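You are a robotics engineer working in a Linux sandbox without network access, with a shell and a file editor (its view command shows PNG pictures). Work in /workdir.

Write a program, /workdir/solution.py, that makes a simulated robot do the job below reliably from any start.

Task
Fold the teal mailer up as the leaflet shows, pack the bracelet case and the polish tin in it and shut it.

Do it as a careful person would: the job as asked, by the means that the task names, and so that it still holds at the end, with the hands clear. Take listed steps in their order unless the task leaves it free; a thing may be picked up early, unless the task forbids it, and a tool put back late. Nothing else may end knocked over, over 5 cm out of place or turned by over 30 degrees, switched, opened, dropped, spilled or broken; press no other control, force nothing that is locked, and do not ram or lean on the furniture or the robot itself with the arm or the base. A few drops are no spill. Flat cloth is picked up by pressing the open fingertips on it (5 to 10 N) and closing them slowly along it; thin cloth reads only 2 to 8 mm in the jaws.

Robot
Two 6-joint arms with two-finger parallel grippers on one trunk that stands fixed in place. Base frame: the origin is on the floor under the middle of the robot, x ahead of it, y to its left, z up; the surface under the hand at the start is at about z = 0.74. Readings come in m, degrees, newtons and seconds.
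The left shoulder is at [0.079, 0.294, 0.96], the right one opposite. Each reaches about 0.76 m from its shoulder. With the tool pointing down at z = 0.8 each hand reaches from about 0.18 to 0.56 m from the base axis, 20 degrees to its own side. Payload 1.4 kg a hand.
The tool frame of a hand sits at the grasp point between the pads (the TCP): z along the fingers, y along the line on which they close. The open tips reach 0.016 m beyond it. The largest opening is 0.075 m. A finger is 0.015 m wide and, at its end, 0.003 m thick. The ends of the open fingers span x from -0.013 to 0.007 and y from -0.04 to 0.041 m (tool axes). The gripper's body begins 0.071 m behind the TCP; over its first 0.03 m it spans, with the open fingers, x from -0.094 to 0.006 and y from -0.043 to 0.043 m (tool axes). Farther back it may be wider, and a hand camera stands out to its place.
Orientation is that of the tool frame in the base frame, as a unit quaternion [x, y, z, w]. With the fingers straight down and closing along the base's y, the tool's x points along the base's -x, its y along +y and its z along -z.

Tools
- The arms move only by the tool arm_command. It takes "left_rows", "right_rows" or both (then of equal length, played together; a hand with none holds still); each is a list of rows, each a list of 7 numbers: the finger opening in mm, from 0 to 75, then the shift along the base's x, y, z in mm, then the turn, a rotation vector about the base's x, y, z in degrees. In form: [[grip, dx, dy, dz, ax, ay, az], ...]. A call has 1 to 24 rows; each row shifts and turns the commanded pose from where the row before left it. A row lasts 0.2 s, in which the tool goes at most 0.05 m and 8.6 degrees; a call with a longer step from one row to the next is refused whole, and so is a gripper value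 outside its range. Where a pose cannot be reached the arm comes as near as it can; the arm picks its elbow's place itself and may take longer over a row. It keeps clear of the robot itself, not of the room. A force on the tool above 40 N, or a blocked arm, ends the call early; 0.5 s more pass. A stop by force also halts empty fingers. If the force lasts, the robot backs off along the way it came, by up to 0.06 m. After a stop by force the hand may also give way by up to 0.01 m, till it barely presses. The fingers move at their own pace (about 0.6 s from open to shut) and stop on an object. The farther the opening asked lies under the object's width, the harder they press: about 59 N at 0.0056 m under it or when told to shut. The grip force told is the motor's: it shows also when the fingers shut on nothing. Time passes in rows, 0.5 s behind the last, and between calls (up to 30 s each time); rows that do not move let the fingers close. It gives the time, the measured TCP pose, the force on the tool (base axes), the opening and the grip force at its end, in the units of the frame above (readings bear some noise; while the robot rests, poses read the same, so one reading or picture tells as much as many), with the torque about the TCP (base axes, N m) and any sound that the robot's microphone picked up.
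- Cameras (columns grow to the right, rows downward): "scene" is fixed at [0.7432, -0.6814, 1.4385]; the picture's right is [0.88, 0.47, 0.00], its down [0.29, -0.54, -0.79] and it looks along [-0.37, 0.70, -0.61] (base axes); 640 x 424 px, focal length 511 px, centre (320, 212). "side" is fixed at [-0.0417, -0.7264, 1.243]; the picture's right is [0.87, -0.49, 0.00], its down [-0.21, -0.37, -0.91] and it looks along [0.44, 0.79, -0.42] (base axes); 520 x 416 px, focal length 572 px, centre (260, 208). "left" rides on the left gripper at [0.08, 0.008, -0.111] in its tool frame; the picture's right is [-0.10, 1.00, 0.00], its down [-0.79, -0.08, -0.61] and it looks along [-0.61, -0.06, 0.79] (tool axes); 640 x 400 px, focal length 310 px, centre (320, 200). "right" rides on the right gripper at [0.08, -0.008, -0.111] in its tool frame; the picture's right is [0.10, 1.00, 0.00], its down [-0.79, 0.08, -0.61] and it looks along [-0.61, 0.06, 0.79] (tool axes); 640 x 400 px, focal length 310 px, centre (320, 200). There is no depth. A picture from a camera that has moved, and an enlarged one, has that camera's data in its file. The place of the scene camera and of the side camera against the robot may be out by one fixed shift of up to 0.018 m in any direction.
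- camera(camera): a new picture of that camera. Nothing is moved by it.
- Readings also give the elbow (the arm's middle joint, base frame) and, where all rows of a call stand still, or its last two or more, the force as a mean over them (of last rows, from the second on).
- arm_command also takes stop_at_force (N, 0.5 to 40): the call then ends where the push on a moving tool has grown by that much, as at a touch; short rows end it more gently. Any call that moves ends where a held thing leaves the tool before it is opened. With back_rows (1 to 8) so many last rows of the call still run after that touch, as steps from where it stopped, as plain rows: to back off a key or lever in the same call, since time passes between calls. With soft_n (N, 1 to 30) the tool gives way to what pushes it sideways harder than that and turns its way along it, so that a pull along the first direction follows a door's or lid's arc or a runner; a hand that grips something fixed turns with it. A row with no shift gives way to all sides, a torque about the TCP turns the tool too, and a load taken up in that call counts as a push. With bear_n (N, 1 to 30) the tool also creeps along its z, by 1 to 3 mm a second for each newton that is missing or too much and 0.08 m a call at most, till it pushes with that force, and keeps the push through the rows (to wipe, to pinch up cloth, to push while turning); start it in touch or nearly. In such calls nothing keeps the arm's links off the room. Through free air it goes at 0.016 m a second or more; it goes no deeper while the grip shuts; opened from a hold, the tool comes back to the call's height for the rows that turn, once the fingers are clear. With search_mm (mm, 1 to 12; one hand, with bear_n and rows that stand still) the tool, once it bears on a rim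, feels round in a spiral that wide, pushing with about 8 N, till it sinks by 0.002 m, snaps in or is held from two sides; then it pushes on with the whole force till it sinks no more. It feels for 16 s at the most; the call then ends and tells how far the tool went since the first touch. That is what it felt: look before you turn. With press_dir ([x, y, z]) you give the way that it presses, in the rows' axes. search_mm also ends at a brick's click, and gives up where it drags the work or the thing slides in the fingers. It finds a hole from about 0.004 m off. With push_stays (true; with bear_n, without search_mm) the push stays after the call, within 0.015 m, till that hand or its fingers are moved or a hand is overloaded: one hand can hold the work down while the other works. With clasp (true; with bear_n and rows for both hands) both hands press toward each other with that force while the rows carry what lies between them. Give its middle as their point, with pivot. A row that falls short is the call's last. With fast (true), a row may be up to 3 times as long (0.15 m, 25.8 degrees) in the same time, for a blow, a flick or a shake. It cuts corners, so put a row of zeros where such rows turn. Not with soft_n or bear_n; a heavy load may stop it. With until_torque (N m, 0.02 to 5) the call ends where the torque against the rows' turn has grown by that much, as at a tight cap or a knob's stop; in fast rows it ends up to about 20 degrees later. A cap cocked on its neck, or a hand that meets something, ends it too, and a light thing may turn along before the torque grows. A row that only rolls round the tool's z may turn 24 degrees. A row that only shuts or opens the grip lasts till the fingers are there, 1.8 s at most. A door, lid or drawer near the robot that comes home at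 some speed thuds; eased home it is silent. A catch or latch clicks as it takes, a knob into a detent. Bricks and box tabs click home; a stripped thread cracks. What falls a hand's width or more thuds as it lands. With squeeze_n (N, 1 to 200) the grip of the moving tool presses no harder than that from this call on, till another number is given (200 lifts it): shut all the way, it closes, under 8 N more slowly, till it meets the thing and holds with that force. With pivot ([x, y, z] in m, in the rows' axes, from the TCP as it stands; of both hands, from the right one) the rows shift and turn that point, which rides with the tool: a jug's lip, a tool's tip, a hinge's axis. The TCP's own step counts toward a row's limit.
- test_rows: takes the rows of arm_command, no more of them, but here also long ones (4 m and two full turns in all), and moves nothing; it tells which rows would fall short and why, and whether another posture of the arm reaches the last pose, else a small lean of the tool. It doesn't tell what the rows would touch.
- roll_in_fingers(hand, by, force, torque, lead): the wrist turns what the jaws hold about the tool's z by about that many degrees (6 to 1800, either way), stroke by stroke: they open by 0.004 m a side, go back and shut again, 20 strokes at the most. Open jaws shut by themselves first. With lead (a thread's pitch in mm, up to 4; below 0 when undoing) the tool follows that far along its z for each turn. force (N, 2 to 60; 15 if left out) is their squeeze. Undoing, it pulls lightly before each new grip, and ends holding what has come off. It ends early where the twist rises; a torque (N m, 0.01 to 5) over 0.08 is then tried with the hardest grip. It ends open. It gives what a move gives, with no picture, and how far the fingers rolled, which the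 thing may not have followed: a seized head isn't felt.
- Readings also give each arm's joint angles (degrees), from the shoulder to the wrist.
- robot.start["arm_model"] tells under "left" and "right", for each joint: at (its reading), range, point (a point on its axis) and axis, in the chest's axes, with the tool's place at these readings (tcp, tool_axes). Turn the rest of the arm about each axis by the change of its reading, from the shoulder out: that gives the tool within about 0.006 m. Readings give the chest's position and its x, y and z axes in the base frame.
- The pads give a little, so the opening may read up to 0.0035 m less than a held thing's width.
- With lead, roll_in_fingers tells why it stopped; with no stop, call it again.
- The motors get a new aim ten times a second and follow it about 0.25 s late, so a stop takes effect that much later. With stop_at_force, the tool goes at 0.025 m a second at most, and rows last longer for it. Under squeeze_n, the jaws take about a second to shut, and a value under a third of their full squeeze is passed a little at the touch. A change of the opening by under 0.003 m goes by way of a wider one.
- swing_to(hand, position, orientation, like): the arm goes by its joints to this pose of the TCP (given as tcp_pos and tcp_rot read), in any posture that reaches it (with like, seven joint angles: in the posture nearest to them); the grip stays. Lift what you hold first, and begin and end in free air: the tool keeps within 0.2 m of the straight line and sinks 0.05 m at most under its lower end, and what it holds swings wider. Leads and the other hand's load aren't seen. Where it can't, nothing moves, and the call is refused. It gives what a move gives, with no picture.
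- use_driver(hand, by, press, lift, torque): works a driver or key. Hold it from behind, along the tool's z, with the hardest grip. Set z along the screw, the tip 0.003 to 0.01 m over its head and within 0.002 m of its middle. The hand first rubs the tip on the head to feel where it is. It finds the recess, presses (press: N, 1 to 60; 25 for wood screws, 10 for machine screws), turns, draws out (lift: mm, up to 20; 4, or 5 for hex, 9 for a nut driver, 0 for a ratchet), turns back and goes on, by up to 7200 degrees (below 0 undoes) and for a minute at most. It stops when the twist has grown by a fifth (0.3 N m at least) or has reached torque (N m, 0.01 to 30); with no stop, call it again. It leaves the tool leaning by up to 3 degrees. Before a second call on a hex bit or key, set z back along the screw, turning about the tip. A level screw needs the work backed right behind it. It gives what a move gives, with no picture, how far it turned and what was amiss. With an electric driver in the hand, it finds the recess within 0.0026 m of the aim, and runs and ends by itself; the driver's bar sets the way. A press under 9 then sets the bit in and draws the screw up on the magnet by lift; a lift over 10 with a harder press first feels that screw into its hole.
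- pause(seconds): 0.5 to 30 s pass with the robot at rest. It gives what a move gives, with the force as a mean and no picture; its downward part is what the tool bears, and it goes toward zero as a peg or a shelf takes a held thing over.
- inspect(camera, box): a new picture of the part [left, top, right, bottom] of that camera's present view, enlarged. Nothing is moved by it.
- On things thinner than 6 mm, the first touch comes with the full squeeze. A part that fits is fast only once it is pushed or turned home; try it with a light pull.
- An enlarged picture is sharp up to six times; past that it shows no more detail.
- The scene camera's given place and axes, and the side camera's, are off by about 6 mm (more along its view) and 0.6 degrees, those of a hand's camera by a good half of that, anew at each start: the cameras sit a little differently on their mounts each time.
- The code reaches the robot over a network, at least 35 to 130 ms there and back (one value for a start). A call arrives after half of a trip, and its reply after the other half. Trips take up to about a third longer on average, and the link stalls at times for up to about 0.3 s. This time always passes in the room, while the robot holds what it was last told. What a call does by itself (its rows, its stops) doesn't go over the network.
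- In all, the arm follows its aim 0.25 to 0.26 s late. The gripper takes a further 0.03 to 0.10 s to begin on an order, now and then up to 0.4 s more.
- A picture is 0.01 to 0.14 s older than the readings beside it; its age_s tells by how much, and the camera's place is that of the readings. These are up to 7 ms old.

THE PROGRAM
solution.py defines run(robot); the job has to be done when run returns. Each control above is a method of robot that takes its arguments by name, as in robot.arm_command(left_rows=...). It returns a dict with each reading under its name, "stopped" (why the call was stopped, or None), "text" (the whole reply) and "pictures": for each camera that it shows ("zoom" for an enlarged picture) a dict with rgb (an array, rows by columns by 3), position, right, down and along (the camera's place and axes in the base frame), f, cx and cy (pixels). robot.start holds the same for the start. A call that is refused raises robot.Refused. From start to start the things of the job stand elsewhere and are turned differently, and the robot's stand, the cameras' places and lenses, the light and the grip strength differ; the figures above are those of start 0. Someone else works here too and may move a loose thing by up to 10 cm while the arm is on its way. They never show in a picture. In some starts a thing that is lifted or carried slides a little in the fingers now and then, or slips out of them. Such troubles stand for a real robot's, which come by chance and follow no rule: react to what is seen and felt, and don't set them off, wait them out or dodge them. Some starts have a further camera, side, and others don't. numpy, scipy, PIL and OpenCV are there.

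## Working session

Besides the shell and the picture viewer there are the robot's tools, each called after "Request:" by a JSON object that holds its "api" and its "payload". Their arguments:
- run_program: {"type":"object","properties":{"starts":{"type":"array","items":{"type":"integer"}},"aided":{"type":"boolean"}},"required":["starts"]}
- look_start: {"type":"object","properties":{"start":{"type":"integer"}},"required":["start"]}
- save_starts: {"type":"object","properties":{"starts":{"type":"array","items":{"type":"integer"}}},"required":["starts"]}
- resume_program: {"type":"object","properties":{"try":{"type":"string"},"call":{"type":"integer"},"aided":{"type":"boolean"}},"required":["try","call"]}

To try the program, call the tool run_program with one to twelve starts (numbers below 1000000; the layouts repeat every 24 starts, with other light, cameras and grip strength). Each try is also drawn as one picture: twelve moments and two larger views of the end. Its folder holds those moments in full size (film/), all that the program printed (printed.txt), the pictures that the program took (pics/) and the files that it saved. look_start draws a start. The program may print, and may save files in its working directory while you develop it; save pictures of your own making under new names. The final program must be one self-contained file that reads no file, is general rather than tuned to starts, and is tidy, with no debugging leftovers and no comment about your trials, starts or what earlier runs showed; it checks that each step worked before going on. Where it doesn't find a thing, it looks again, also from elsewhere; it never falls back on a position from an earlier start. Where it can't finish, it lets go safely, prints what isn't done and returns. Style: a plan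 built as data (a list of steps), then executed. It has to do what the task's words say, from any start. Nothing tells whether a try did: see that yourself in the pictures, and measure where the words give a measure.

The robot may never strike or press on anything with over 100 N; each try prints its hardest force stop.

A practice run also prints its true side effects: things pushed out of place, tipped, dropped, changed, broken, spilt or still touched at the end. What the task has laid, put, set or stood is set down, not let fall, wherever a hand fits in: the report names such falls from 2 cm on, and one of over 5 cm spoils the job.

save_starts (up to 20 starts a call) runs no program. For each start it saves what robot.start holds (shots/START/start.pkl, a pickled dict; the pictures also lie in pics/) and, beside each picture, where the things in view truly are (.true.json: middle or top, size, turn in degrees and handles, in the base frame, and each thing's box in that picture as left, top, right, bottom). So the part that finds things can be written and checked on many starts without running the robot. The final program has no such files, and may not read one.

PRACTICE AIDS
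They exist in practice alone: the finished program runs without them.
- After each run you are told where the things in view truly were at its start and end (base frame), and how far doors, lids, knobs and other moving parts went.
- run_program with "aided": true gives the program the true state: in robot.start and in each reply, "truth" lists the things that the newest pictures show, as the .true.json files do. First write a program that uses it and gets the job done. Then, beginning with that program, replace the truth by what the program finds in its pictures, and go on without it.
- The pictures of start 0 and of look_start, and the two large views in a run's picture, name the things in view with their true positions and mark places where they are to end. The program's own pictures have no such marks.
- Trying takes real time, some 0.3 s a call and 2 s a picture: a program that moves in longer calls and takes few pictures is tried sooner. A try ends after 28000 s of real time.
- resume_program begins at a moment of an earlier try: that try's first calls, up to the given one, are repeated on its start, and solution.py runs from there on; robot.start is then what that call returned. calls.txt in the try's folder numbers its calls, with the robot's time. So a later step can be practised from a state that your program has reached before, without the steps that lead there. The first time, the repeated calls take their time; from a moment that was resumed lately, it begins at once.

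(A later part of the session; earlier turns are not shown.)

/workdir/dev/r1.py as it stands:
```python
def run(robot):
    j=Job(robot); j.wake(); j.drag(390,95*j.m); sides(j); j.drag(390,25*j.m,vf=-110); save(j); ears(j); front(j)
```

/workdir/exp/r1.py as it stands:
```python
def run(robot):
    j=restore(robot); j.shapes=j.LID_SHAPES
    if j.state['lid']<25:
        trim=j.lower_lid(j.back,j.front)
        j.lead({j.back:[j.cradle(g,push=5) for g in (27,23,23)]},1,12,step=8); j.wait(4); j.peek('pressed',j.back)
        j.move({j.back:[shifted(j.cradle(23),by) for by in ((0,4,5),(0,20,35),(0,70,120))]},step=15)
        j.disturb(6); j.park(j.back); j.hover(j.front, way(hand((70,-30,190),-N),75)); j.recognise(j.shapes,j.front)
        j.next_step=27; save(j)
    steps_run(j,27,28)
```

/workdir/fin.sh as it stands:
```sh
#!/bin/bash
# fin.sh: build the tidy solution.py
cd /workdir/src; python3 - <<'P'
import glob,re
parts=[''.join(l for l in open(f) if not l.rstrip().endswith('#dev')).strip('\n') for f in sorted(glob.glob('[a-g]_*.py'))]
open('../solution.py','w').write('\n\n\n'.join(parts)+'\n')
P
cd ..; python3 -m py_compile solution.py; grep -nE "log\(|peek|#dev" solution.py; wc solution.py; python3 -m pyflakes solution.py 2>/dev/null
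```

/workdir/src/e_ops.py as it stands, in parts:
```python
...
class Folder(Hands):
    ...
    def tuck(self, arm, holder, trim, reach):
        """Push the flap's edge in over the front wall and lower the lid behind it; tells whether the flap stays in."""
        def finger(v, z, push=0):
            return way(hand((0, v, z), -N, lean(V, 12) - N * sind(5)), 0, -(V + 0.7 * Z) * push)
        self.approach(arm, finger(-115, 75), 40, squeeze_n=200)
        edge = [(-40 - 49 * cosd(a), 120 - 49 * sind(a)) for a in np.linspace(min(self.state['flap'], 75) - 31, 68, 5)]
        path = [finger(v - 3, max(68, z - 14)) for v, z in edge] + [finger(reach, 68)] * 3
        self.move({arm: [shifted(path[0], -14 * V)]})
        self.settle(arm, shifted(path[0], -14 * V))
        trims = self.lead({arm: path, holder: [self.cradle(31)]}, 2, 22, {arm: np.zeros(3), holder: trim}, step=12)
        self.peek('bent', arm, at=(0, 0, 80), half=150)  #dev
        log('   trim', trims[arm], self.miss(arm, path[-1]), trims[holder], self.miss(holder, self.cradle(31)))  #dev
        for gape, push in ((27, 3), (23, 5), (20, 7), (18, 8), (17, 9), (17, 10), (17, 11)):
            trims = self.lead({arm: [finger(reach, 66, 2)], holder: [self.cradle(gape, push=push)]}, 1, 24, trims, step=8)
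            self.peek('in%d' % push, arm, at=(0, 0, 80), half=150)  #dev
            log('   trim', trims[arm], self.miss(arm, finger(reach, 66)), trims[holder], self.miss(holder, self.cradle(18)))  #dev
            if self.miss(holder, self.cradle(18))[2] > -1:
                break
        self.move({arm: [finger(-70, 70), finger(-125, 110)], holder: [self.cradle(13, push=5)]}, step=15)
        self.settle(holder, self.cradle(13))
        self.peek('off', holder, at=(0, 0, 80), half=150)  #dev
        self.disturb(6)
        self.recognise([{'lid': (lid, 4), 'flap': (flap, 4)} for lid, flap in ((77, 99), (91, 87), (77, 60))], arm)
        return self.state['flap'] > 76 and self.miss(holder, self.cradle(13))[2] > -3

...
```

```bash
cd /workdir; grep -vE "^[0-9]+ (scene|side|left) 0\.[0-9]+ .*(~|$)" runs/082_start103/log.txt | cut -c1-170 | head -70
```

```text
628 right 0.87 B[  2. 416. 119.] err[ 0.  5. -2.] d[-4. -1. -3.] 0.4
631 >> a47 lid=37 bw=90 fbe=90  F [-0.  0.  2.] tip [-1. 47. 90.] w 75.2
637 >> cradle lid=53  F [2. 2. 1.] tip [ 0. 41. 66.] w 75.2
   trim [ 1.  -1.2 -4.9] [-0.1 -0.9  2.2]
642 >> pressed lid=66  F [2. 2. 1.] tip [-1. 36. 62.] w 75.2
   shapes [109.  106.6 246.4 245.7]
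saved 648 t 934.8
## 27 lead the lid over and tuck the flap in t=935
654 right 0.72 B[  1. 416. 125.] err[ 0.  6. -1.] d[ 0. -1.  1.] 0.9
657 >> a47 bw=81 lid=49  F [2. 1. 1.] tip [ 2. 83. 52.] w 75.2
664 >> cradle lid=55 bw=90  F [-3. -1.  1.] tip [-1. 40. 69.] w 75.2
   trim [ 0.6  0.  -0.2] [ 0.9  0.  -0.3]
673 >> bent flap=108 lid=51  F [ 1. -2. -2.] tip [  1. -53.  66.] w 0.0
   trim [1.3 8.8 2.3] [-0.7  1.   1.9] [ 1.1 -3.7 -5.5] [-0.1 -0.1 -2.9]
675 >> in3 flap=121 lid=49  F [ 7. -6. -2.] tip [  1. -46.  70.] w 0.0
   trim [ 0.7  4.4 -0.4] [-0.9 -6.4 -3.9] [ 2.1 -2.8 -9.9] [  1.4  -1.1 -12.7]
677 >> in5 flap=115 lid=56  F [-0. -5. -1.] tip [  1. -54.  67.] w 0.0
   trim [ 0.2  5.7 -1.1] [-0.7  1.9 -1. ] [  3.2  -0.7 -11.8] [ 1.6  2.4 -7.7]
679 >> in7 flap=104 bw=87 lid=76  F [ 5. -6. -2.] tip [  1. -59.  65.] w 0.0
   trim [-0.4 10.4 -0.2] [-0.9  6.7  1.3] [ 5.6  0.9 -5.8] [3.4 2.1 6.2]
682 >> off lid=83 flap=94  F [-1. -0.  2.] tip [-3. 34. 50.] w 75.2
685 scene 1.00 bw=87/92~0 lid=83/77~4 flap=94/99~4 B[  2. 417. 134.] err[ 0.  3. -1.]
685 scene 1.00 bw=87/92~0 lid=83/91~4 flap=94/87~4 B[  2. 417. 134.] err[ 0.  3. -1.]
   shapes [277.4 245.2 240.4]
690 >> down bw=90 lid=93 flap=87  F [2. 1. 1.] tip [-1. 37. 38.] w 75.2
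694 >> free bw=88 
   shapes [247.1  48.1  51.9  90.8]
saved 697 t 991.3
## 28 press the lid shut t=991
702 >> home  F [-5.  2.  0.] tip [ -0. -53.  54.] w 0.0
708 >> top  F [ 3. -1.  8.] tip [ -2. -62.  57.] w 0.0
   shapes [249.3 155.4  92.4  92.6]
   boxed left 99.5 61.5 91.9 0.0
717 >> end 
   boxed scene 0.0 11.3 0.0 0.0
   boxed side 100.0 78.9 98.2 0.5
saved 719 t 1022.5
```

```bash
cd /workdir && sed -i 's/self.miss(holder, self.cradle(13))\[2\] > -3/self.miss(holder, self.cradle(13))[2] > -1/' src/e_ops.py && ./fin.sh && cp solution.py final_v2.py
```

```text
288:            logs = np.log(self.rgb + 12)
304:        colours = np.log(sample(self.rgb, pixels[:, None] + offsets[:, None] * normals[:, None]) + 12)
661:        colour = np.log(sample(view.rgb, pixels) + 12)
 1947 11792 98776 solution.py
```

Request:
{"api": "run_program", "payload": {"starts": [112,113,114,115,116,117,118,119,120,121,122,123]}}

```text
start 112: the program ran to its end; ended at 966 s after 638 calls; force stops 0; side effects: none; picture: runs/083_start112/film.png
truly, at the start (base frame, m): teal mailer middle [0.415, 0.028, 0.741], turned 149.0 degrees; bracelet case middle [0.403, 0.366, 0.748], turned -160.0 degrees; teal mailer inside top [0.415, 0.027, 0.742], turned 149.0 degrees; polish tin middle [0.492, -0.329, 0.748], turned 142.0 degrees; teal mailer right side middle [0.317, 0.088, 0.741], turned to -0.0 degrees (shut 90.0, open 0.0); teal mailer right front ear middle [0.365, 0.166, 0.741], turned to -0.0 degrees (shut 90.0, open 0.0); teal mailer right back ear middle [0.27, 0.009, 0.741], turned to 0.0 degrees (shut 90.0, open 0.0); teal mailer front wall middle [0.464, 0.108, 0.741], turned to -0.0 degrees (shut 90.0, open 0.0); teal mailer wall top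 middle [0.48, 0.134, 0.741], turned to -0.0 degrees (shut 90.0, open 0.0); teal mailer back wall middle [0.367, -0.052, 0.741], turned to -0.0 degrees (shut 90.0, open 0.0); teal mailer inner wall middle [0.495, 0.16, 0.741], turned to -0.0 degrees (shut 90.0, open 0.0); teal mailer right lid wing middle [0.23, -0.077, 0.741], turned to 0.0 degrees (shut 90.0, open 0.0); teal mailer lid flap middle [0.276, -0.201, 0.741], turned to -0.0 degrees (shut 90.0, open 0.0); teal mailer lid middle [0.32, -0.128, 0.741], turned to -0.0 degrees (shut 90.0, open 0.0); copper face plate middle [0.45, -0.65, 0.747], turned -90.0 degrees; teal mailer left side middle [0.513, -0.031, 0.741], turned to -0.0 degrees (shut 90.0, open 0.0)
truly, at the end (base frame, m): teal mailer middle [0.403, 0.169, 0.741], turned -173.0 degrees; teal mailer wall top middle [0.395, 0.231, 0.798], turned to 90.1 degrees (shut 90.0, open 0.0); teal mailer front wall middle [0.395, 0.233, 0.77], turned to 89.5 degrees (shut 90.0, open 0.0); teal mailer inner wall middle [0.395, 0.228, 0.77], turned to 89.2 degrees (shut 90.0, open 0.0); teal mailer lid flap middle [0.396, 0.225, 0.769], turned to 85.6 degrees (shut 90.0, open 0.0); teal mailer lid middle [0.404, 0.163, 0.796], turned to 94.2 degrees (shut 90.0, open 0.0); teal mailer right lid wing middle [0.322, 0.155, 0.774], turned to 91.4 degrees (shut 90.0, open 0.0); teal mailer right side middle [0.317, 0.158, 0.77], turned to 89.6 degrees (shut 90.0, open 0.0); teal mailer left side middle [0.488, 0.18, 0.77], turned to 89.8 degrees (shut 90.0, open 0.0); teal mailer right back ear middle [0.355, 0.1, 0.769], turned to 89.6 degrees (shut 90.0, open 0.0); teal mailer back wall middle [0.411, 0.104, 0.77], turned to 88.0 degrees (shut 90.0, open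 0.0); copper face plate middle [0.45, -0.65, 0.747], turned -90.0 degrees
truly, parts that move: teal mailer right side turns from 90 (shut) to 0 (open) degrees: -0 at the start, -0 to 144.5 on the way, 89.6 at the end; teal mailer right front ear turns from 90 (shut) to 0 (open) degrees: -0 at the start, -7.5 to 146.5 on the way, 89.6 at the end; teal mailer right back ear turns from 90 (shut) to 0 (open) degrees: 0 at the start, -7.8 to 156.3 on the way, 89.6 at the end; teal mailer front wall turns from 90 (shut) to 0 (open) degrees: -0 at the start, -0.2 to 91.2 on the way, 89.5 at the end; teal mailer wall top turns from 90 (shut) to 0 (open) degrees: -0 at the start, -0 to 99 on the way, 90.1 at the end; teal mailer back wall turns from 90 (shut) to 0 (open) degrees: -0 at the start, -10.9 to 90.5 on the way, 88 at the end; teal mailer inner wall turns from 90 (shut) to 0 (open) degrees: -0 at the start, -0 to 104.5 on the way, 89.2 at the end; teal mailer right lid wing turns from 90 (shut) to 0 (open) degrees: 0 at the start, 0 to 155.6 on the way, 91.4 at the end
The mailer is folded, packed and shut.

start 113: the program ran to its end; ended at 874 s after 605 calls; force stops 0; side effects: none; picture: runs/083_start113/film.png
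truly, at the start (base frame, m): teal mailer middle [0.461, -0.088, 0.741], turned 179.0 degrees; bracelet case middle [0.386, 0.277, 0.748], turned -88.0 degrees; teal mailer inside top [0.461, -0.089, 0.742], turned 179.0 degrees; polish tin middle [0.333, -0.488, 0.748], turned -179.0 degrees; teal mailer right back ear middle [0.345, -0.177, 0.741], turned to 0.0 degrees (shut 90.0, open 0.0); teal mailer right lid wing middle [0.353, -0.272, 0.741], turned to 0.0 degrees (shut 90.0, open 0.0); teal mailer right side middle [0.346, -0.086, 0.741], turned to -0.0 degrees (shut 90.0, open 0.0); teal mailer back wall middle [0.459, -0.181, 0.741], turned to -0.0 degrees (shut 90.0, open 0.0); teal mailer lid middle [0.457, -0.271, 0.741], turned to -0.0 degrees (shut 90.0, open 0.0); teal mailer lid flap middle [0.455, -0.356, 0.741], turned to -0.0 degrees (shut 90.0, open 0.0); teal mailer right front ear middle [0.349, 0.006, 0.741], turned to -0.0 degrees (shut 90.0, open 0.0); teal mailer left lid wing middle [0.561, -0.277, 0.741], turned to 0.0 degrees (shut 90.0, open 0.0); teal mailer left back ear middle [0.573, -0.182, 0.741], turned to 0.0 degrees (shut 90.0, open 0.0); teal mailer front wall middle [0.463, 0.005, 0.741], turned to -0.0 degrees (shut 90.0, open 0.0); teal mailer left side middle [0.576, -0.091, 0.741], turned to -0.0 degrees (shut 90.0, open 0.0); teal mailer wall top middle [0.464, 0.036, 0.741], turned to -0.0 degrees (shut 90.0, open 0.0)
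truly, at the end (base frame, m): teal mailer middle [0.411, 0.124, 0.741], turned -179.0 degrees; teal mailer wall top middle [0.411, 0.186, 0.798], turned to 89.6 degrees (shut 90.0, open 0.0); teal mailer front wall middle [0.411, 0.189, 0.77], turned to 89.5 degrees (shut 90.0, open 0.0); teal mailer inner wall middle [0.411, 0.184, 0.77], turned to 90.0 degrees (shut 90.0, open 0.0); teal mailer lid flap middle [0.411, 0.18, 0.768], turned to 84.9 degrees (shut 90.0, open 0.0); teal mailer right side middle [0.325, 0.123, 0.77], turned to 90.2 degrees (shut 90.0, open 0.0); teal mailer right lid wing middle [0.329, 0.12, 0.774], turned to 89.9 degrees (shut 90.0, open 0.0); teal mailer lid middle [0.411, 0.118, 0.795], turned to 94.7 degrees (shut 90.0, open 0.0); teal mailer left side middle [0.497, 0.125, 0.77], turned to 90.1 degrees (shut 90.0, open 0.0); teal mailer back wall middle [0.412, 0.058, 0.77], turned to 88.0 degrees (shut 90.0, open 0.0)
truly, parts that move: teal mailer right back ear turns from 90 (shut) to 0 (open) degrees: 0 at the start, -5.2 to 156.9 on the way, 89.8 at the end; teal mailer right lid wing turns from 90 (shut) to 0 (open) degrees: 0 at the start, 0 to 152.3 on the way, 89.9 at the end; teal mailer right side turns from 90 (shut) to 0 (open) degrees: -0 at the start, -0.1 to 142.2 on the way, 90.2 at the end; teal mailer back wall turns from 90 (shut) to 0 (open) degrees: -0 at the start, -11.1 to 90.5 on the way, 88 at the end; teal mailer lid turns from 90 (shut) to 0 (open) degrees: -0 at the start, -0.5 to 94.8 on the way, 94.7 at the end; teal mailer lid flap turns from 90 (shut) to 0 (open) degrees: -0 at the start, -0 to 117.6 on the way, 84.9 at the end; teal mailer right front ear turns from 90 (shut) to 0 (open) degrees: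 -0 at the start, -5.1 to 152.8 on the way, 89.6 at the end; teal mailer left lid wing turns from 90 (shut) to 0 (open) degrees: 0 at the start, 0 to 162.1 on the way, 96 at the end
The mailer is folded, packed and shut.

start 114: the program ran to its end; ended at 879 s after 597 calls; force stops 0; side effects: none; picture: runs/083_start114/film.png
truly, at the start (base frame, m): teal mailer middle [0.34, 0.12, 0.741], turned 167.0 degrees; bracelet case middle [0.352, 0.353, 0.748], turned 166.0 degrees; teal mailer inside top [0.339, 0.119, 0.742], turned 167.0 degrees; polish tin middle [0.365, -0.271, 0.748], turned -178.0 degrees; teal mailer lid middle [0.299, -0.058, 0.741], turned to -0.0 degrees (shut 90.0, open 0.0); teal mailer right lid wing middle [0.197, -0.038, 0.741], turned to 0.0 degrees (shut 90.0, open 0.0); teal mailer back wall middle [0.319, 0.03, 0.741], turned to -0.0 degrees (shut 90.0, open 0.0); teal mailer lid flap middle [0.28, -0.141, 0.741], turned to -0.0 degrees (shut 90.0, open 0.0); teal mailer right back ear middle [0.208, 0.056, 0.741], turned to 0.0 degrees (shut 90.0, open 0.0); teal mailer right front ear middle [0.248, 0.235, 0.741], turned to -0.0 degrees (shut 90.0, open 0.0); teal mailer left lid wing middle [0.4, -0.084, 0.741], turned to 0.0 degrees (shut 90.0, open 0.0); teal mailer wall top middle [0.367, 0.241, 0.741], turned to -0.0 degrees (shut 90.0, open 0.0); teal mailer inner wall middle [0.374, 0.271, 0.741], turned to -0.0 degrees (shut 90.0, open 0.0); teal mailer front wall middle [0.36, 0.211, 0.741], turned to -0.0 degrees (shut 90.0, open 0.0); teal mailer left back ear middle [0.431, 0.006, 0.741], turned to 0.0 degrees (shut 90.0, open 0.0); teal mailer right side middle [0.228, 0.146, 0.741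], turned to -0.0 degrees (shut 90.0, open 0.0)
truly, at the end (base frame, m): teal mailer middle [0.399, 0.145, 0.741], turned 178.0 degrees; teal mailer wall top middle [0.401, 0.207, 0.798], turned to 88.6 degrees (shut 90.0, open 0.0); teal mailer front wall middle [0.401, 0.21, 0.77], turned to 89.5 degrees (shut 90.0, open 0.0); teal mailer inner wall middle [0.401, 0.204, 0.77], turned to 90.7 degrees (shut 90.0, open 0.0); teal mailer lid flap middle [0.401, 0.201, 0.77], turned to 86.2 degrees (shut 90.0, open 0.0); teal mailer lid middle [0.398, 0.139, 0.796], turned to 93.7 degrees (shut 90.0, open 0.0); teal mailer right lid wing middle [0.318, 0.146, 0.775], turned to 94.6 degrees (shut 90.0, open 0.0); teal mailer right side middle [0.312, 0.148, 0.77], turned to 89.6 degrees (shut 90.0, open 0.0); teal mailer left lid wing middle [0.478, 0.139, 0.775], turned to 97.6 degrees (shut 90.0, open 0.0); teal mailer left side middle [0.484, 0.141, 0.77], turned to 90.2 degrees (shut 90.0, open 0.0); teal mailer back wall middle [0.396, 0.079, 0.77], turned to 88.0 degrees (shut 90.0, open 0.0); copper face plate middle [0.35, -0.6, 0.747], turned -90.0 degrees; leaflet middle [0.678, 0.079, 0.873], turned -91.0 degrees; straight brass ray middle [0.345, -0.747, 0.745], turned 88.0 degrees; wavy copper ray middle [0.292, -0.752, 0.745], turned 89.0 degrees; straight brass ray middle [0.398, -0.747, 0.745], turned 87.0 degrees
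truly, parts that move: teal mailer lid turns from 90 (shut) to 0 (open) degrees: -0 at the start, -0.5 to 94 on the way, 93.7 at the end; teal mailer right lid wing turns from 90 (shut) to 0 (open) degrees: 0 at the start, 0 to 159.3 on the way, 94.6 at the end; teal mailer back wall turns from 90 (shut) to 0 (open) degrees: -0 at the start, -10.9 to 90.5 on the way, 88 at the end; teal mailer lid flap turns from 90 (shut) to 0 (open) degrees: -0 at the start, -0 to 121.2 on the way, 86.2 at the end; teal mailer right back ear turns from 90 (shut) to 0 (open) degrees: 0 at the start, -9.5 to 155.3 on the way, 89.5 at the end; teal mailer right front ear turns from 90 (shut) to 0 (open) degrees: -0 at the start, -9.3 to 148.4 on the way, 89.6 at the end; teal mailer left lid wing turns from 90 (shut) to 0 (open) degrees: 0 at the start, 0 to 164.4 on the way, 97.6 at the end; teal mailer wall top turns from 90 (shut) to 0 (open) degrees: -0 at the start, -0 to 93 on the way, 88.6 at the end
The mailer is folded, packed and shut.

start 115: the program ran to its end; ended at 927 s after 613 calls; force stops 0; side effects: none; picture: runs/083_start115/film.png
truly, at the start (base frame, m): teal mailer middle [0.336, -0.018, 0.741], turned 28.0 degrees; bracelet case middle [0.529, 0.441, 0.748], turned -48.0 degrees; teal mailer inside top [0.336, -0.017, 0.742], turned 28.0 degrees; polish tin middle [0.295, -0.328, 0.748], turned 140.0 degrees; teal mailer right lid wing middle [0.342, 0.195, 0.741], turned to 0.0 degrees (shut 90.0, open 0.0); teal mailer lid middle [0.252, 0.144, 0.741], turned to -0.0 degrees (shut 90.0, open 0.0); teal mailer right back ear middle [0.395, 0.116, 0.741], turned to 0.0 degrees (shut 90.0, open 0.0); teal mailer lid flap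 middle [0.212, 0.219, 0.741], turned to 0.0 degrees (shut 90.0, open 0.0); teal mailer back wall middle [0.293, 0.065, 0.741], turned to -0.0 degrees (shut 90.0, open 0.0); teal mailer left front ear middle [0.278, -0.152, 0.741], turned to -0.0 degrees (shut 90.0, open 0.0); teal mailer right side middle [0.438, 0.035, 0.741], turned to -0.0 degrees (shut 90.0, open 0.0); teal mailer front wall middle [0.38, -0.1, 0.741], turned to -0.0 degrees (shut 90.0, open 0.0); teal mailer left lid wing middle [0.158, 0.099, 0.741], turned to 0.0 degrees (shut 90.0, open 0.0); teal mailer wall top middle [0.394, -0.128, 0.741], turned to -0.0 degrees (shut 90.0, open 0.0); teal mailer left side middle [0.235, -0.071, 0.741], turned to -0.0 degrees (shut 90.0, open 0.0); teal mailer inner wall middle [0.408, -0.155, 0.741], turned to -0.0 degrees (shut 90.0, open 0.0)
truly, at the end (base frame, m): teal mailer middle [0.387, -0.12, 0.741], turned 1.0 degrees; teal mailer wall top middle [0.388, -0.183, 0.798], turned to 89.2 degrees (shut 90.0, open 0.0); teal mailer front wall middle [0.388, -0.185, 0.77], turned to 89.5 degrees (shut 90.0, open 0.0); teal mailer inner wall middle [0.388, -0.18, 0.77], turned to 90.3 degrees (shut 90.0, open 0.0); teal mailer lid flap middle [0.388, -0.177, 0.769], turned to 85.7 degrees (shut 90.0, open 0.0); teal mailer lid middle [0.387, -0.115, 0.796], turned to 94.0 degrees (shut 90.0, open 0.0); teal mailer left lid wing middle [0.306, -0.118, 0.774], turned to 93.4 degrees (shut 90.0, open 0.0); teal mailer left side middle [0.301, -0.121, 0.77], turned to 90.1 degrees (shut 90.0, open 0.0); teal mailer right lid wing middle [0.467, -0.117, 0.775], turned to 98.2 degrees (shut 90.0, open 0.0); teal mailer right side middle [0.473, -0.119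, 0.77], turned to 90.7 degrees (shut 90.0, open 0.0); teal mailer back wall middle [0.387, -0.055, 0.77], turned to 88.0 degrees (shut 90.0, open 0.0); copper face plate middle [0.4, -0.6, 0.747], turned -90.0 degrees
truly, parts that move: teal mailer right lid wing turns from 90 (shut) to 0 (open) degrees: 0 at the start, 0 to 165.8 on the way, 98.2 at the end; teal mailer lid turns from 90 (shut) to 0 (open) degrees: -0 at the start, -0.6 to 94.8 on the way, 94 at the end; teal mailer right back ear turns from 90 (shut) to 0 (open) degrees: 0 at the start, -4.2 to 149.8 on the way, 89.6 at the end; teal mailer lid flap turns from 90 (shut) to 0 (open) degrees: 0 at the start, 0 to 118.3 on the way, 85.7 at the end; teal mailer back wall turns from 90 (shut) to 0 (open) degrees: -0 at the start, -10.9 to 90.4 on the way, 88 at the end; teal mailer left front ear turns from 90 (shut) to 0 (open) degrees: -0 at the start, -6.3 to 157.6 on the way, 89.6 at the end; teal mailer right side turns from 90 (shut) to 0 (open) degrees: -0 at the start, -0 to 141.2 on the way, 90.7 at the end; teal mailer front wall turns from 90 (shut) to 0 (open) degrees: -0 at the start, -0.2 to 91.2 on the way, 89.5 at the end
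Could not press the lid shut: it did not take.
Not done: press the lid shut.

start 116: the program ran to its end; ended at 894 s after 632 calls; force stops 0; side effects: none; picture: runs/083_start116/film.png
truly, at the start (base frame, m): teal mailer middle [0.469, 0.075, 0.741], turned 174.0 degrees; bracelet case middle [0.567, 0.364, 0.748], turned 168.0 degrees; teal mailer inside top [0.469, 0.074, 0.742], turned 174.0 degrees; polish tin middle [0.384, -0.29, 0.748], turned 31.0 degrees; teal mailer right lid wing middle [0.347, -0.1, 0.741], turned to 0.0 degrees (shut 90.0, open 0.0); teal mailer right back ear middle [0.346, -0.005, 0.741], turned to 0.0 degrees (shut 90.0, open 0.0); teal mailer lid middle [0.451, -0.107, 0.741], turned to -0.0 degrees (shut 90.0, open 0.0); teal mailer lid flap middle [0.442, -0.192, 0.741], turned to -0.0 degrees (shut 90.0, open 0.0); teal mailer back wall middle [0.46, -0.018, 0.741], turned to -0.0 degrees (shut 90.0, open 0.0); teal mailer right side middle [0.355, 0.086, 0.741], turned to -0.0 degrees (shut 90.0, open 0.0); teal mailer left lid wing middle [0.554, -0.12, 0.741], turned to 0.0 degrees (shut 90.0, open 0.0); teal mailer left back ear middle [0.574, -0.027, 0.741], turned to 0.0 degrees (shut 90.0, open 0.0); teal mailer right front ear middle [0.364, 0.178, 0.741], turned to -0.0 degrees (shut 90.0, open 0.0); teal mailer front wall middle [0.478, 0.168, 0.741], turned to -0.0 degrees (shut 90.0, open 0.0); teal mailer left side middle [0.583, 0.064, 0.741], turned to -0.0 degrees (shut 90.0, open 0.0); teal mailer wall top middle [0.481, 0.199, 0.741], turned to -0.0 degrees (shut 90.0, open 0.0)
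truly, at the end (base frame, m): teal mailer middle [0.427, 0.133, 0.741], turned -178.0 degrees; teal mailer wall top middle [0.425, 0.196, 0.798], turned to 88.8 degrees (shut 90.0, open 0.0); teal mailer front wall middle [0.425, 0.198, 0.77], turned to 89.5 degrees (shut 90.0, open 0.0); teal mailer inner wall middle [0.426, 0.193, 0.77], turned to 90.8 degrees (shut 90.0, open 0.0); teal mailer lid flap middle [0.426, 0.19, 0.769], turned to 85.2 degrees (shut 90.0, open 0.0); teal mailer right lid wing middle [0.348, 0.128, 0.774], turned to 98.9 degrees (shut 90.0, open 0.0); teal mailer right side middle [0.341, 0.131, 0.77], turned to 89.7 degrees (shut 90.0, open 0.0); teal mailer lid middle [0.427, 0.128, 0.795], turned to 94.3 degrees (shut 90.0, open 0.0); teal mailer left side middle [0.513, 0.136, 0.77], turned to 90.7 degrees (shut 90.0, open 0.0); teal mailer back wall middle [0.429, 0.068, 0.77], turned to 88.0 degrees (shut 90.0, open 0.0); copper face plate middle [0.5, -0.65, 0.747], turned -90.0 degrees
truly, parts that move: teal mailer right lid wing turns from 90 (shut) to 0 (open) degrees: 0 at the start, 0 to 167.2 on the way, 98.9 at the end; teal mailer right back ear turns from 90 (shut) to 0 (open) degrees: 0 at the start, -11.8 to 156.7 on the way, 89.5 at the end; teal mailer lid turns from 90 (shut) to 0 (open) degrees: -0 at the start, -0.5 to 94.8 on the way, 94.3 at the end; teal mailer lid flap turns from 90 (shut) to 0 (open) degrees: -0 at the start, -0 to 117 on the way, 85.2 at the end; teal mailer back wall turns from 90 (shut) to 0 (open) degrees: -0 at the start, -11.2 to 90.5 on the way, 88 at the end; teal mailer right side turns from 90 (shut) to 0 (open) degrees: -0 at the start, -0 to 146.5 on the way, 89.7 at the end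; teal mailer left lid wing turns from 90 (shut) to 0 (open) degrees: 0 at the start, 0 to 162.4 on the way, 93.8 at the end; teal mailer left back ear turns from 90 (shut) to 0 (open) degrees: 0 at the start, -1.8 to 157.7 on the way, 90 at the end
The mailer is folded, packed and shut.

start 117: the program ran to its end; ended at 965 s after 713 calls; force stops 0; side effects: none; picture: runs/083_start117/film.png
truly, at the start (base frame, m): teal mailer middle [0.383, -0.03, 0.741], turned -144.0 degrees; bracelet case middle [0.354, 0.333, 0.748], turned -7.0 degrees; teal mailer inside top [0.384, -0.031, 0.742], turned -144.0 degrees; polish tin middle [0.476, -0.294, 0.75], turned 5.0 degrees; teal mailer right back ear middle [0.343, -0.171, 0.741], turned to 0.0 degrees (shut 90.0, open 0.0); teal mailer inner wall middle [0.293, 0.095, 0.741], turned to -0.0 degrees (shut 90.0, open 0.0); teal mailer wall top middle [0.311, 0.071, 0.741], turned to -0.0 degrees (shut 90.0, open 0.0); teal mailer front wall middle [0.329, 0.045, 0.741], turned to -0.0 degrees (shut 90.0, open 0.0); teal mailer right lid wing middle [0.407, -0.242, 0.741], turned to 0.0 degrees (shut 90.0, open 0.0); teal mailer right side middle [0.29, -0.097, 0.741], turned to 0.0 degrees (shut 90.0, open 0.0); teal mailer left front ear middle [0.423, 0.111, 0.741], turned to -0.0 degrees (shut 90.0, open 0.0); teal mailer back wall middle [0.437, -0.106, 0.741], turned to 0.0 degrees (shut 90.0, open 0.0); teal mailer lid middle [0.489, -0.179, 0.741], turned to -0.0 degrees (shut 90.0, open 0.0); teal mailer right front ear middle [0.237, -0.022, 0.741], turned to -0.0 degrees (shut 90.0, open 0.0); teal mailer left side middle [0.476, 0.036, 0.741], turned to -0.0 degrees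 (shut 90.0, open 0.0); teal mailer lid flap middle [0.539, -0.248, 0.741], turned to -0.0 degrees (shut 90.0, open 0.0)
truly, at the end (base frame, m): teal mailer middle [0.385, -0.142, 0.741], turned 178.0 degrees; bracelet case middle [0.387, -0.156, 0.75], turned -1.0 degrees; teal mailer inside top [0.385, -0.143, 0.742], turned 178.0 degrees; polish tin middle [0.385, -0.109, 0.75], turned -63.0 degrees; teal mailer lid flap middle [0.38, -0.313, 0.869], turned to 73.5 degrees (shut 90.0, open 0.0); teal mailer right lid wing middle [0.3, -0.278, 0.814], turned to 92.8 degrees (shut 90.0, open 0.0); teal mailer lid middle [0.381, -0.296, 0.8], turned to 50.0 degrees (shut 90.0, open 0.0); teal mailer left lid wing middle [0.46, -0.282, 0.814], turned to 98.5 degrees (shut 90.0, open 0.0); teal mailer right back ear middle [0.326, -0.204, 0.77], turned to 87.3 degrees (shut 90.0, open 0.0); teal mailer back wall middle [0.382, -0.235, 0.745], turned to 7.4 degrees (shut 90.0, open 0.0); teal mailer left back ear middle [0.44, -0.21, 0.77], turned to 82.4 degrees (shut 90.0, open 0.0); teal mailer right side middle [0.299, -0.14, 0.77], turned to 89.4 degrees (shut 90.0, open 0.0); teal mailer left side middle [0.471, -0.144, 0.77], turned to 89.3 degrees (shut 90.0, open 0.0); teal mailer wall top middle [0.387, -0.08, 0.798], turned to 92.4 degrees (shut 90.0, open 0.0); teal mailer inner wall middle [0.387, -0.082, 0.77], turned to 86.9 degrees (shut 90.0, open 0.0); teal mailer front wall middle [0.387, -0.077, 0.77], turned to 89.5 degrees (shut 90.0, open 0.0)
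truly, parts that move: teal mailer right back ear turns from 90 (shut) to 0 (open) degrees: 0 at the start, -11.9 to 148.2 on the way, 87.3 at the end; teal mailer inner wall turns from 90 (shut) to 0 (open) degrees: -0 at the start, -0 to 105.6 on the way, 86.9 at the end; teal mailer wall top turns from 90 (shut) to 0 (open) degrees: -0 at the start, -0 to 102.8 on the way, 92.4 at the end; teal mailer front wall turns from 90 (shut) to 0 (open) degrees: -0 at the start, -0 to 90.6 on the way, 89.5 at the end; teal mailer right lid wing turns from 90 (shut) to 0 (open) degrees: 0 at the start, 0 to 157 on the way, 92.8 at the end; teal mailer right side turns from 90 (shut) to 0 (open) degrees: 0 at the start, 0 to 146.5 on the way, 89.4 at the end; teal mailer left front ear turns from 90 (shut) to 0 (open) degrees: -0 at the start, -2.6 to 153.3 on the way, 89.6 at the end; teal mailer back wall turns from 90 (shut) to 0 (open) degrees: 0 at the start, -11.2 to 49.5 on the way, 7.4 at the end
Could not lead the lid over and tuck the flap in: the lid cannot be made out.
Not done: lead the lid over and tuck the flap in; press the lid shut.

start 118: the program ran to its end; ended at 905 s after 591 calls; force stops 0; side effects: none; picture: runs/083_start118/film.png
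truly, at the start (base frame, m): teal mailer middle [0.39, -0.061, 0.741], turned -179.0 degrees; bracelet case middle [0.285, 0.264, 0.748], turned -115.0 degrees; teal mailer inside top [0.39, -0.062, 0.742], turned -179.0 degrees; polish tin middle [0.242, -0.418, 0.748], turned 7.0 degrees; teal mailer right front ear middle [0.275, 0.03, 0.741], turned to -0.0 degrees (shut 90.0, open 0.0); teal mailer lid flap middle [0.392, -0.329, 0.741], turned to -0.0 degrees (shut 90.0, open 0.0); teal mailer lid middle [0.392, -0.243, 0.741], turned to -0.0 degrees (shut 90.0, open 0.0); teal mailer right side middle [0.275, -0.062, 0.741], turned to -0.0 degrees (shut 90.0, open 0.0); teal mailer right lid wing middle [0.288, -0.248, 0.741], turned to 0.0 degrees (shut 90.0, open 0.0); teal mailer front wall middle [0.389, 0.033, 0.741], turned to -0.0 degrees (shut 90.0, open 0.0); teal mailer wall top middle [0.389, 0.063, 0.741], turned to -0.0 degrees (shut 90.0, open 0.0); teal mailer left lid wing middle [0.495, -0.246, 0.741], turned to 0.0 degrees (shut 90.0, open 0.0); teal mailer inner wall middle [0.388, 0.094, 0.741], turned to -0.0 degrees (shut 90.0, open 0.0); teal mailer back wall middle [0.391, -0.154, 0.741], turned to -0.0 degrees (shut 90.0, open 0.0); teal mailer right back ear middle [0.276, -0.153, 0.741], turned to 0.0 degrees (shut 90.0, open 0.0); teal mailer left back ear middle [0.505, -0.151, 0.741], turned to 0.0 degrees (shut 90.0, open 0.0)
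truly, at the end (base frame, m): teal mailer middle [0.392, 0.147, 0.741], turned -179.0 degrees; teal mailer wall top middle [0.391, 0.209, 0.798], turned to 88.7 degrees (shut 90.0, open 0.0); teal mailer front wall middle [0.391, 0.212, 0.77], turned to 89.5 degrees (shut 90.0, open 0.0); teal mailer inner wall middle [0.391, 0.207, 0.77], turned to 90.7 degrees (shut 90.0, open 0.0); teal mailer lid flap middle [0.391, 0.203, 0.768], turned to 85.4 degrees (shut 90.0, open 0.0); teal mailer lid middle [0.393, 0.141, 0.795], turned to 94.4 degrees (shut 90.0, open 0.0); teal mailer right lid wing middle [0.31, 0.142, 0.774], turned to 91.2 degrees (shut 90.0, open 0.0); teal mailer right side middle [0.306, 0.145, 0.77], turned to 89.9 degrees (shut 90.0, open 0.0); teal mailer left side middle [0.479, 0.148, 0.77], turned to 89.6 degrees (shut 90.0, open 0.0); teal mailer back wall middle [0.394, 0.081, 0.77], turned to 88.0 degrees (shut 90.0, open 0.0); copper face plate middle [0.35, -0.7, 0.747], turned -90.0 degrees
truly, parts that move: teal mailer right front ear turns from 90 (shut) to 0 (open) degrees: -0 at the start, -7.1 to 153 on the way, 89.6 at the end; teal mailer lid flap turns from 90 (shut) to 0 (open) degrees: -0 at the start, -0.1 to 118.1 on the way, 85.4 at the end; teal mailer lid turns from 90 (shut) to 0 (open) degrees: -0 at the start, -1.7 to 94.5 on the way, 94.4 at the end; teal mailer right side turns from 90 (shut) to 0 (open) degrees: -0 at the start, -0 to 144.3 on the way, 89.9 at the end; teal mailer right lid wing turns from 90 (shut) to 0 (open) degrees: 0 at the start, 0 to 154.4 on the way, 91.2 at the end; teal mailer front wall turns from 90 (shut) to 0 (open) degrees: -0 at the start, -0.1 to 91.2 on the way, 89.5 at the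 end; teal mailer wall top turns from 90 (shut) to 0 (open) degrees: -0 at the start, -0.2 to 97.2 on the way, 88.7 at the end; teal mailer left lid wing turns from 90 (shut) to 0 (open) degrees: 0 at the start, 0 to 157.8 on the way, 93 at the end
The mailer is folded, packed and shut.

start 119: the program ran to its end; ended at 918 s after 623 calls; force stops 0; side effects: none; picture: runs/083_start119/film.png
truly, at the start (base frame, m): teal mailer middle [0.421, -0.035, 0.741], turned 151.0 degrees; bracelet case middle [0.535, 0.297, 0.748], turned -132.0 degrees; teal mailer inside top [0.42, -0.036, 0.742], turned 151.0 degrees; polish tin middle [0.511, -0.408, 0.748], turned 36.0 degrees; teal mailer lid middle [0.333, -0.195, 0.741], turned to -0.0 degrees (shut 90.0, open 0.0); teal mailer back wall middle [0.376, -0.116, 0.741], turned to -0.0 degrees (shut 90.0, open 0.0); teal mailer left lid wing middle [0.422, -0.248, 0.741], turned to 0.0 degrees (shut 90.0, open 0.0); teal mailer lid flap middle [0.292, -0.27, 0.741], turned to -0.0 degrees (shut 90.0, open 0.0); teal mailer right lid wing middle [0.24, -0.148, 0.741], turned to 0.0 degrees (shut 90.0, open 0.0); teal mailer left back ear middle [0.477, -0.17, 0.741], turned to 0.0 degrees (shut 90.0, open 0.0); teal mailer right back ear middle [0.277, -0.06, 0.741], turned to 0.0 degrees (shut 90.0, open 0.0); teal mailer left side middle [0.521, -0.09, 0.741], turned to -0.0 degrees (shut 90.0, open 0.0); teal mailer right side middle [0.321, 0.02, 0.741], turned to -0.0 degrees (shut 90.0, open 0.0); teal mailer front wall middle [0.466, 0.047, 0.741], turned to -0.0 degrees (shut 90.0, open 0.0); teal mailer left front ear middle [0.565, -0.01, 0.741], turned to -0.0 degrees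 (shut 90.0, open 0.0); teal mailer right front ear middle [0.365, 0.1, 0.741], turned to -0.0 degrees (shut 90.0, open 0.0)
truly, at the end (base frame, m): teal mailer middle [0.423, 0.13, 0.741], turned 177.0 degrees; teal mailer wall top middle [0.426, 0.193, 0.798], turned to 88.6 degrees (shut 90.0, open 0.0); teal mailer front wall middle [0.426, 0.195, 0.77], turned to 89.5 degrees (shut 90.0, open 0.0); teal mailer inner wall middle [0.426, 0.19, 0.77], turned to 90.8 degrees (shut 90.0, open 0.0); teal mailer lid flap middle [0.426, 0.187, 0.768], turned to 85.3 degrees (shut 90.0, open 0.0); teal mailer right lid wing middle [0.343, 0.131, 0.774], turned to 94.5 degrees (shut 90.0, open 0.0); teal mailer right side middle [0.337, 0.134, 0.77], turned to 89.6 degrees (shut 90.0, open 0.0); teal mailer lid middle [0.423, 0.125, 0.795], turned to 94.4 degrees (shut 90.0, open 0.0); teal mailer right back ear middle [0.364, 0.071, 0.769], turned to 89.5 degrees (shut 90.0, open 0.0); teal mailer left side middle [0.509, 0.127, 0.77], turned to 90.9 degrees (shut 90.0, open 0.0); teal mailer back wall middle [0.42, 0.065, 0.77], turned to 88.0 degrees (shut 90.0, open 0.0); leaflet middle [0.755, -0.197, 0.873], turned -88.0 degrees
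truly, parts that move: teal mailer lid turns from 90 (shut) to 0 (open) degrees: -0 at the start, -1.2 to 94.5 on the way, 94.4 at the end; teal mailer back wall turns from 90 (shut) to 0 (open) degrees: -0 at the start, -10.8 to 90.5 on the way, 88 at the end; teal mailer left lid wing turns from 90 (shut) to 0 (open) degrees: 0 at the start, 0 to 164.2 on the way, 96.9 at the end; teal mailer lid flap turns from 90 (shut) to 0 (open) degrees: -0 at the start, -0 to 118.1 on the way, 85.3 at the end; teal mailer right lid wing turns from 90 (shut) to 0 (open) degrees: 0 at the start, 0 to 160 on the way, 94.5 at the end; teal mailer left back ear turns from 90 (shut) to 0 (open) degrees: 0 at the start, -3 to 153 on the way, 89.6 at the end; teal mailer right back ear turns from 90 (shut) to 0 (open) degrees: 0 at the start, -9.5 to 152.1 on the way, 89.5 at the end; teal mailer left side turns from 90 (shut) to 0 (open) degrees: -0 at the start, -0 to 140 on the way, 90.9 at the end
The mailer is folded, packed and shut.

start 120: the program ran to its end; ended at 900 s after 613 calls; force stops 0; side effects: none; picture: runs/083_start120/film.png
truly, at the start (base frame, m): teal mailer middle [0.433, 0.014, 0.741], turned 171.0 degrees; bracelet case middle [0.42, 0.403, 0.748], turned 59.0 degrees; teal mailer inside top [0.433, 0.012, 0.742], turned 171.0 degrees; polish tin middle [0.448, -0.28, 0.75], turned -34.0 degrees; teal mailer right front ear middle [0.334, 0.121, 0.741], turned to -0.0 degrees (shut 90.0, open 0.0); teal mailer inner wall middle [0.457, 0.166, 0.741], turned to -0.0 degrees (shut 90.0, open 0.0); teal mailer wall top middle [0.452, 0.136, 0.741], turned to -0.0 degrees (shut 90.0, open 0.0); teal mailer front wall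 middle [0.448, 0.106, 0.741], turned to -0.0 degrees (shut 90.0, open 0.0); teal mailer right side middle [0.32, 0.031, 0.741], turned to -0.0 degrees (shut 90.0, open 0.0); teal mailer right back ear middle [0.306, -0.06, 0.741], turned to 0.0 degrees (shut 90.0, open 0.0); teal mailer right lid wing middle [0.302, -0.155, 0.741], turned to 0.0 degrees (shut 90.0, open 0.0); teal mailer left front ear middle [0.56, 0.087, 0.741], turned to -0.0 degrees (shut 90.0, open 0.0); teal mailer back wall middle [0.419, -0.079, 0.741], turned to -0.0 degrees (shut 90.0, open 0.0); teal mailer lid middle [0.405, -0.167, 0.741], turned to 0.0 degrees (shut 90.0, open 0.0); teal mailer left side middle [0.547, -0.004, 0.741], turned to 0.0 degrees (shut 90.0, open 0.0); teal mailer lid flap middle [0.392, -0.251, 0.741], turned to -0.0 degrees (shut 90.0, open 0.0)
truly, at the end (base frame, m): teal mailer middle [0.409, 0.138, 0.741], turned -179.0 degrees; teal mailer wall top middle [0.408, 0.201, 0.798], turned to 87.8 degrees (shut 90.0, open 0.0); teal mailer front wall middle [0.408, 0.203, 0.77], turned to 89.5 degrees (shut 90.0, open 0.0); teal mailer inner wall middle [0.408, 0.198, 0.77], turned to 91.5 degrees (shut 90.0, open 0.0); teal mailer lid flap middle [0.408, 0.195, 0.769], turned to 85.8 degrees (shut 90.0, open 0.0); teal mailer lid middle [0.409, 0.133, 0.796], turned to 94.1 degrees (shut 90.0, open 0.0); teal mailer right lid wing middle [0.327, 0.134, 0.774], turned to 90.3 degrees (shut 90.0, open 0.0); teal mailer right side middle [0.323, 0.137, 0.77], turned to 89.8 degrees (shut 90.0, open 0.0); teal mailer left side middle [0.495, 0.14, 0.77], turned to 90.2 degrees (shut 90.0, open 0.0); teal mailer back wall middle [0.411, 0.073, 0.77], turned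 to 88.0 degrees (shut 90.0, open 0.0); copper face plate middle [0.45, -0.6, 0.747], turned -90.0 degrees; straight brass ray middle [0.342, -0.747, 0.745], turned 86.0 degrees
truly, parts that move: teal mailer right front ear turns from 90 (shut) to 0 (open) degrees: -0 at the start, -5.7 to 156.5 on the way, 89.6 at the end; teal mailer inner wall turns from 90 (shut) to 0 (open) degrees: -0 at the start, -0 to 106.2 on the way, 91.5 at the end; teal mailer wall top turns from 90 (shut) to 0 (open) degrees: -0 at the start, -0 to 92.5 on the way, 87.8 at the end; teal mailer front wall turns from 90 (shut) to 0 (open) degrees: -0 at the start, -0.1 to 91.6 on the way, 89.5 at the end; teal mailer right side turns from 90 (shut) to 0 (open) degrees: -0 at the start, -0 to 142.6 on the way, 89.8 at the end; teal mailer right back ear turns from 90 (shut) to 0 (open) degrees: 0 at the start, -5.8 to 157.2 on the way, 89.7 at the end; teal mailer right lid wing turns from 90 (shut) to 0 (open) degrees: 0 at the start, 0 to 153.3 on the way, 90.3 at the end; teal mailer left front ear turns from 90 (shut) to 0 (open) degrees: -0 at the start, -2.7 to 159.5 on the way, 89.6 at the end
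The mailer is folded, packed and shut.

start 121: the program ran to its end; ended at 788 s after 659 calls; force stops 0; side effects: post mailer on the floor; post mailer left side is still touched; picture: runs/083_start121/film.png
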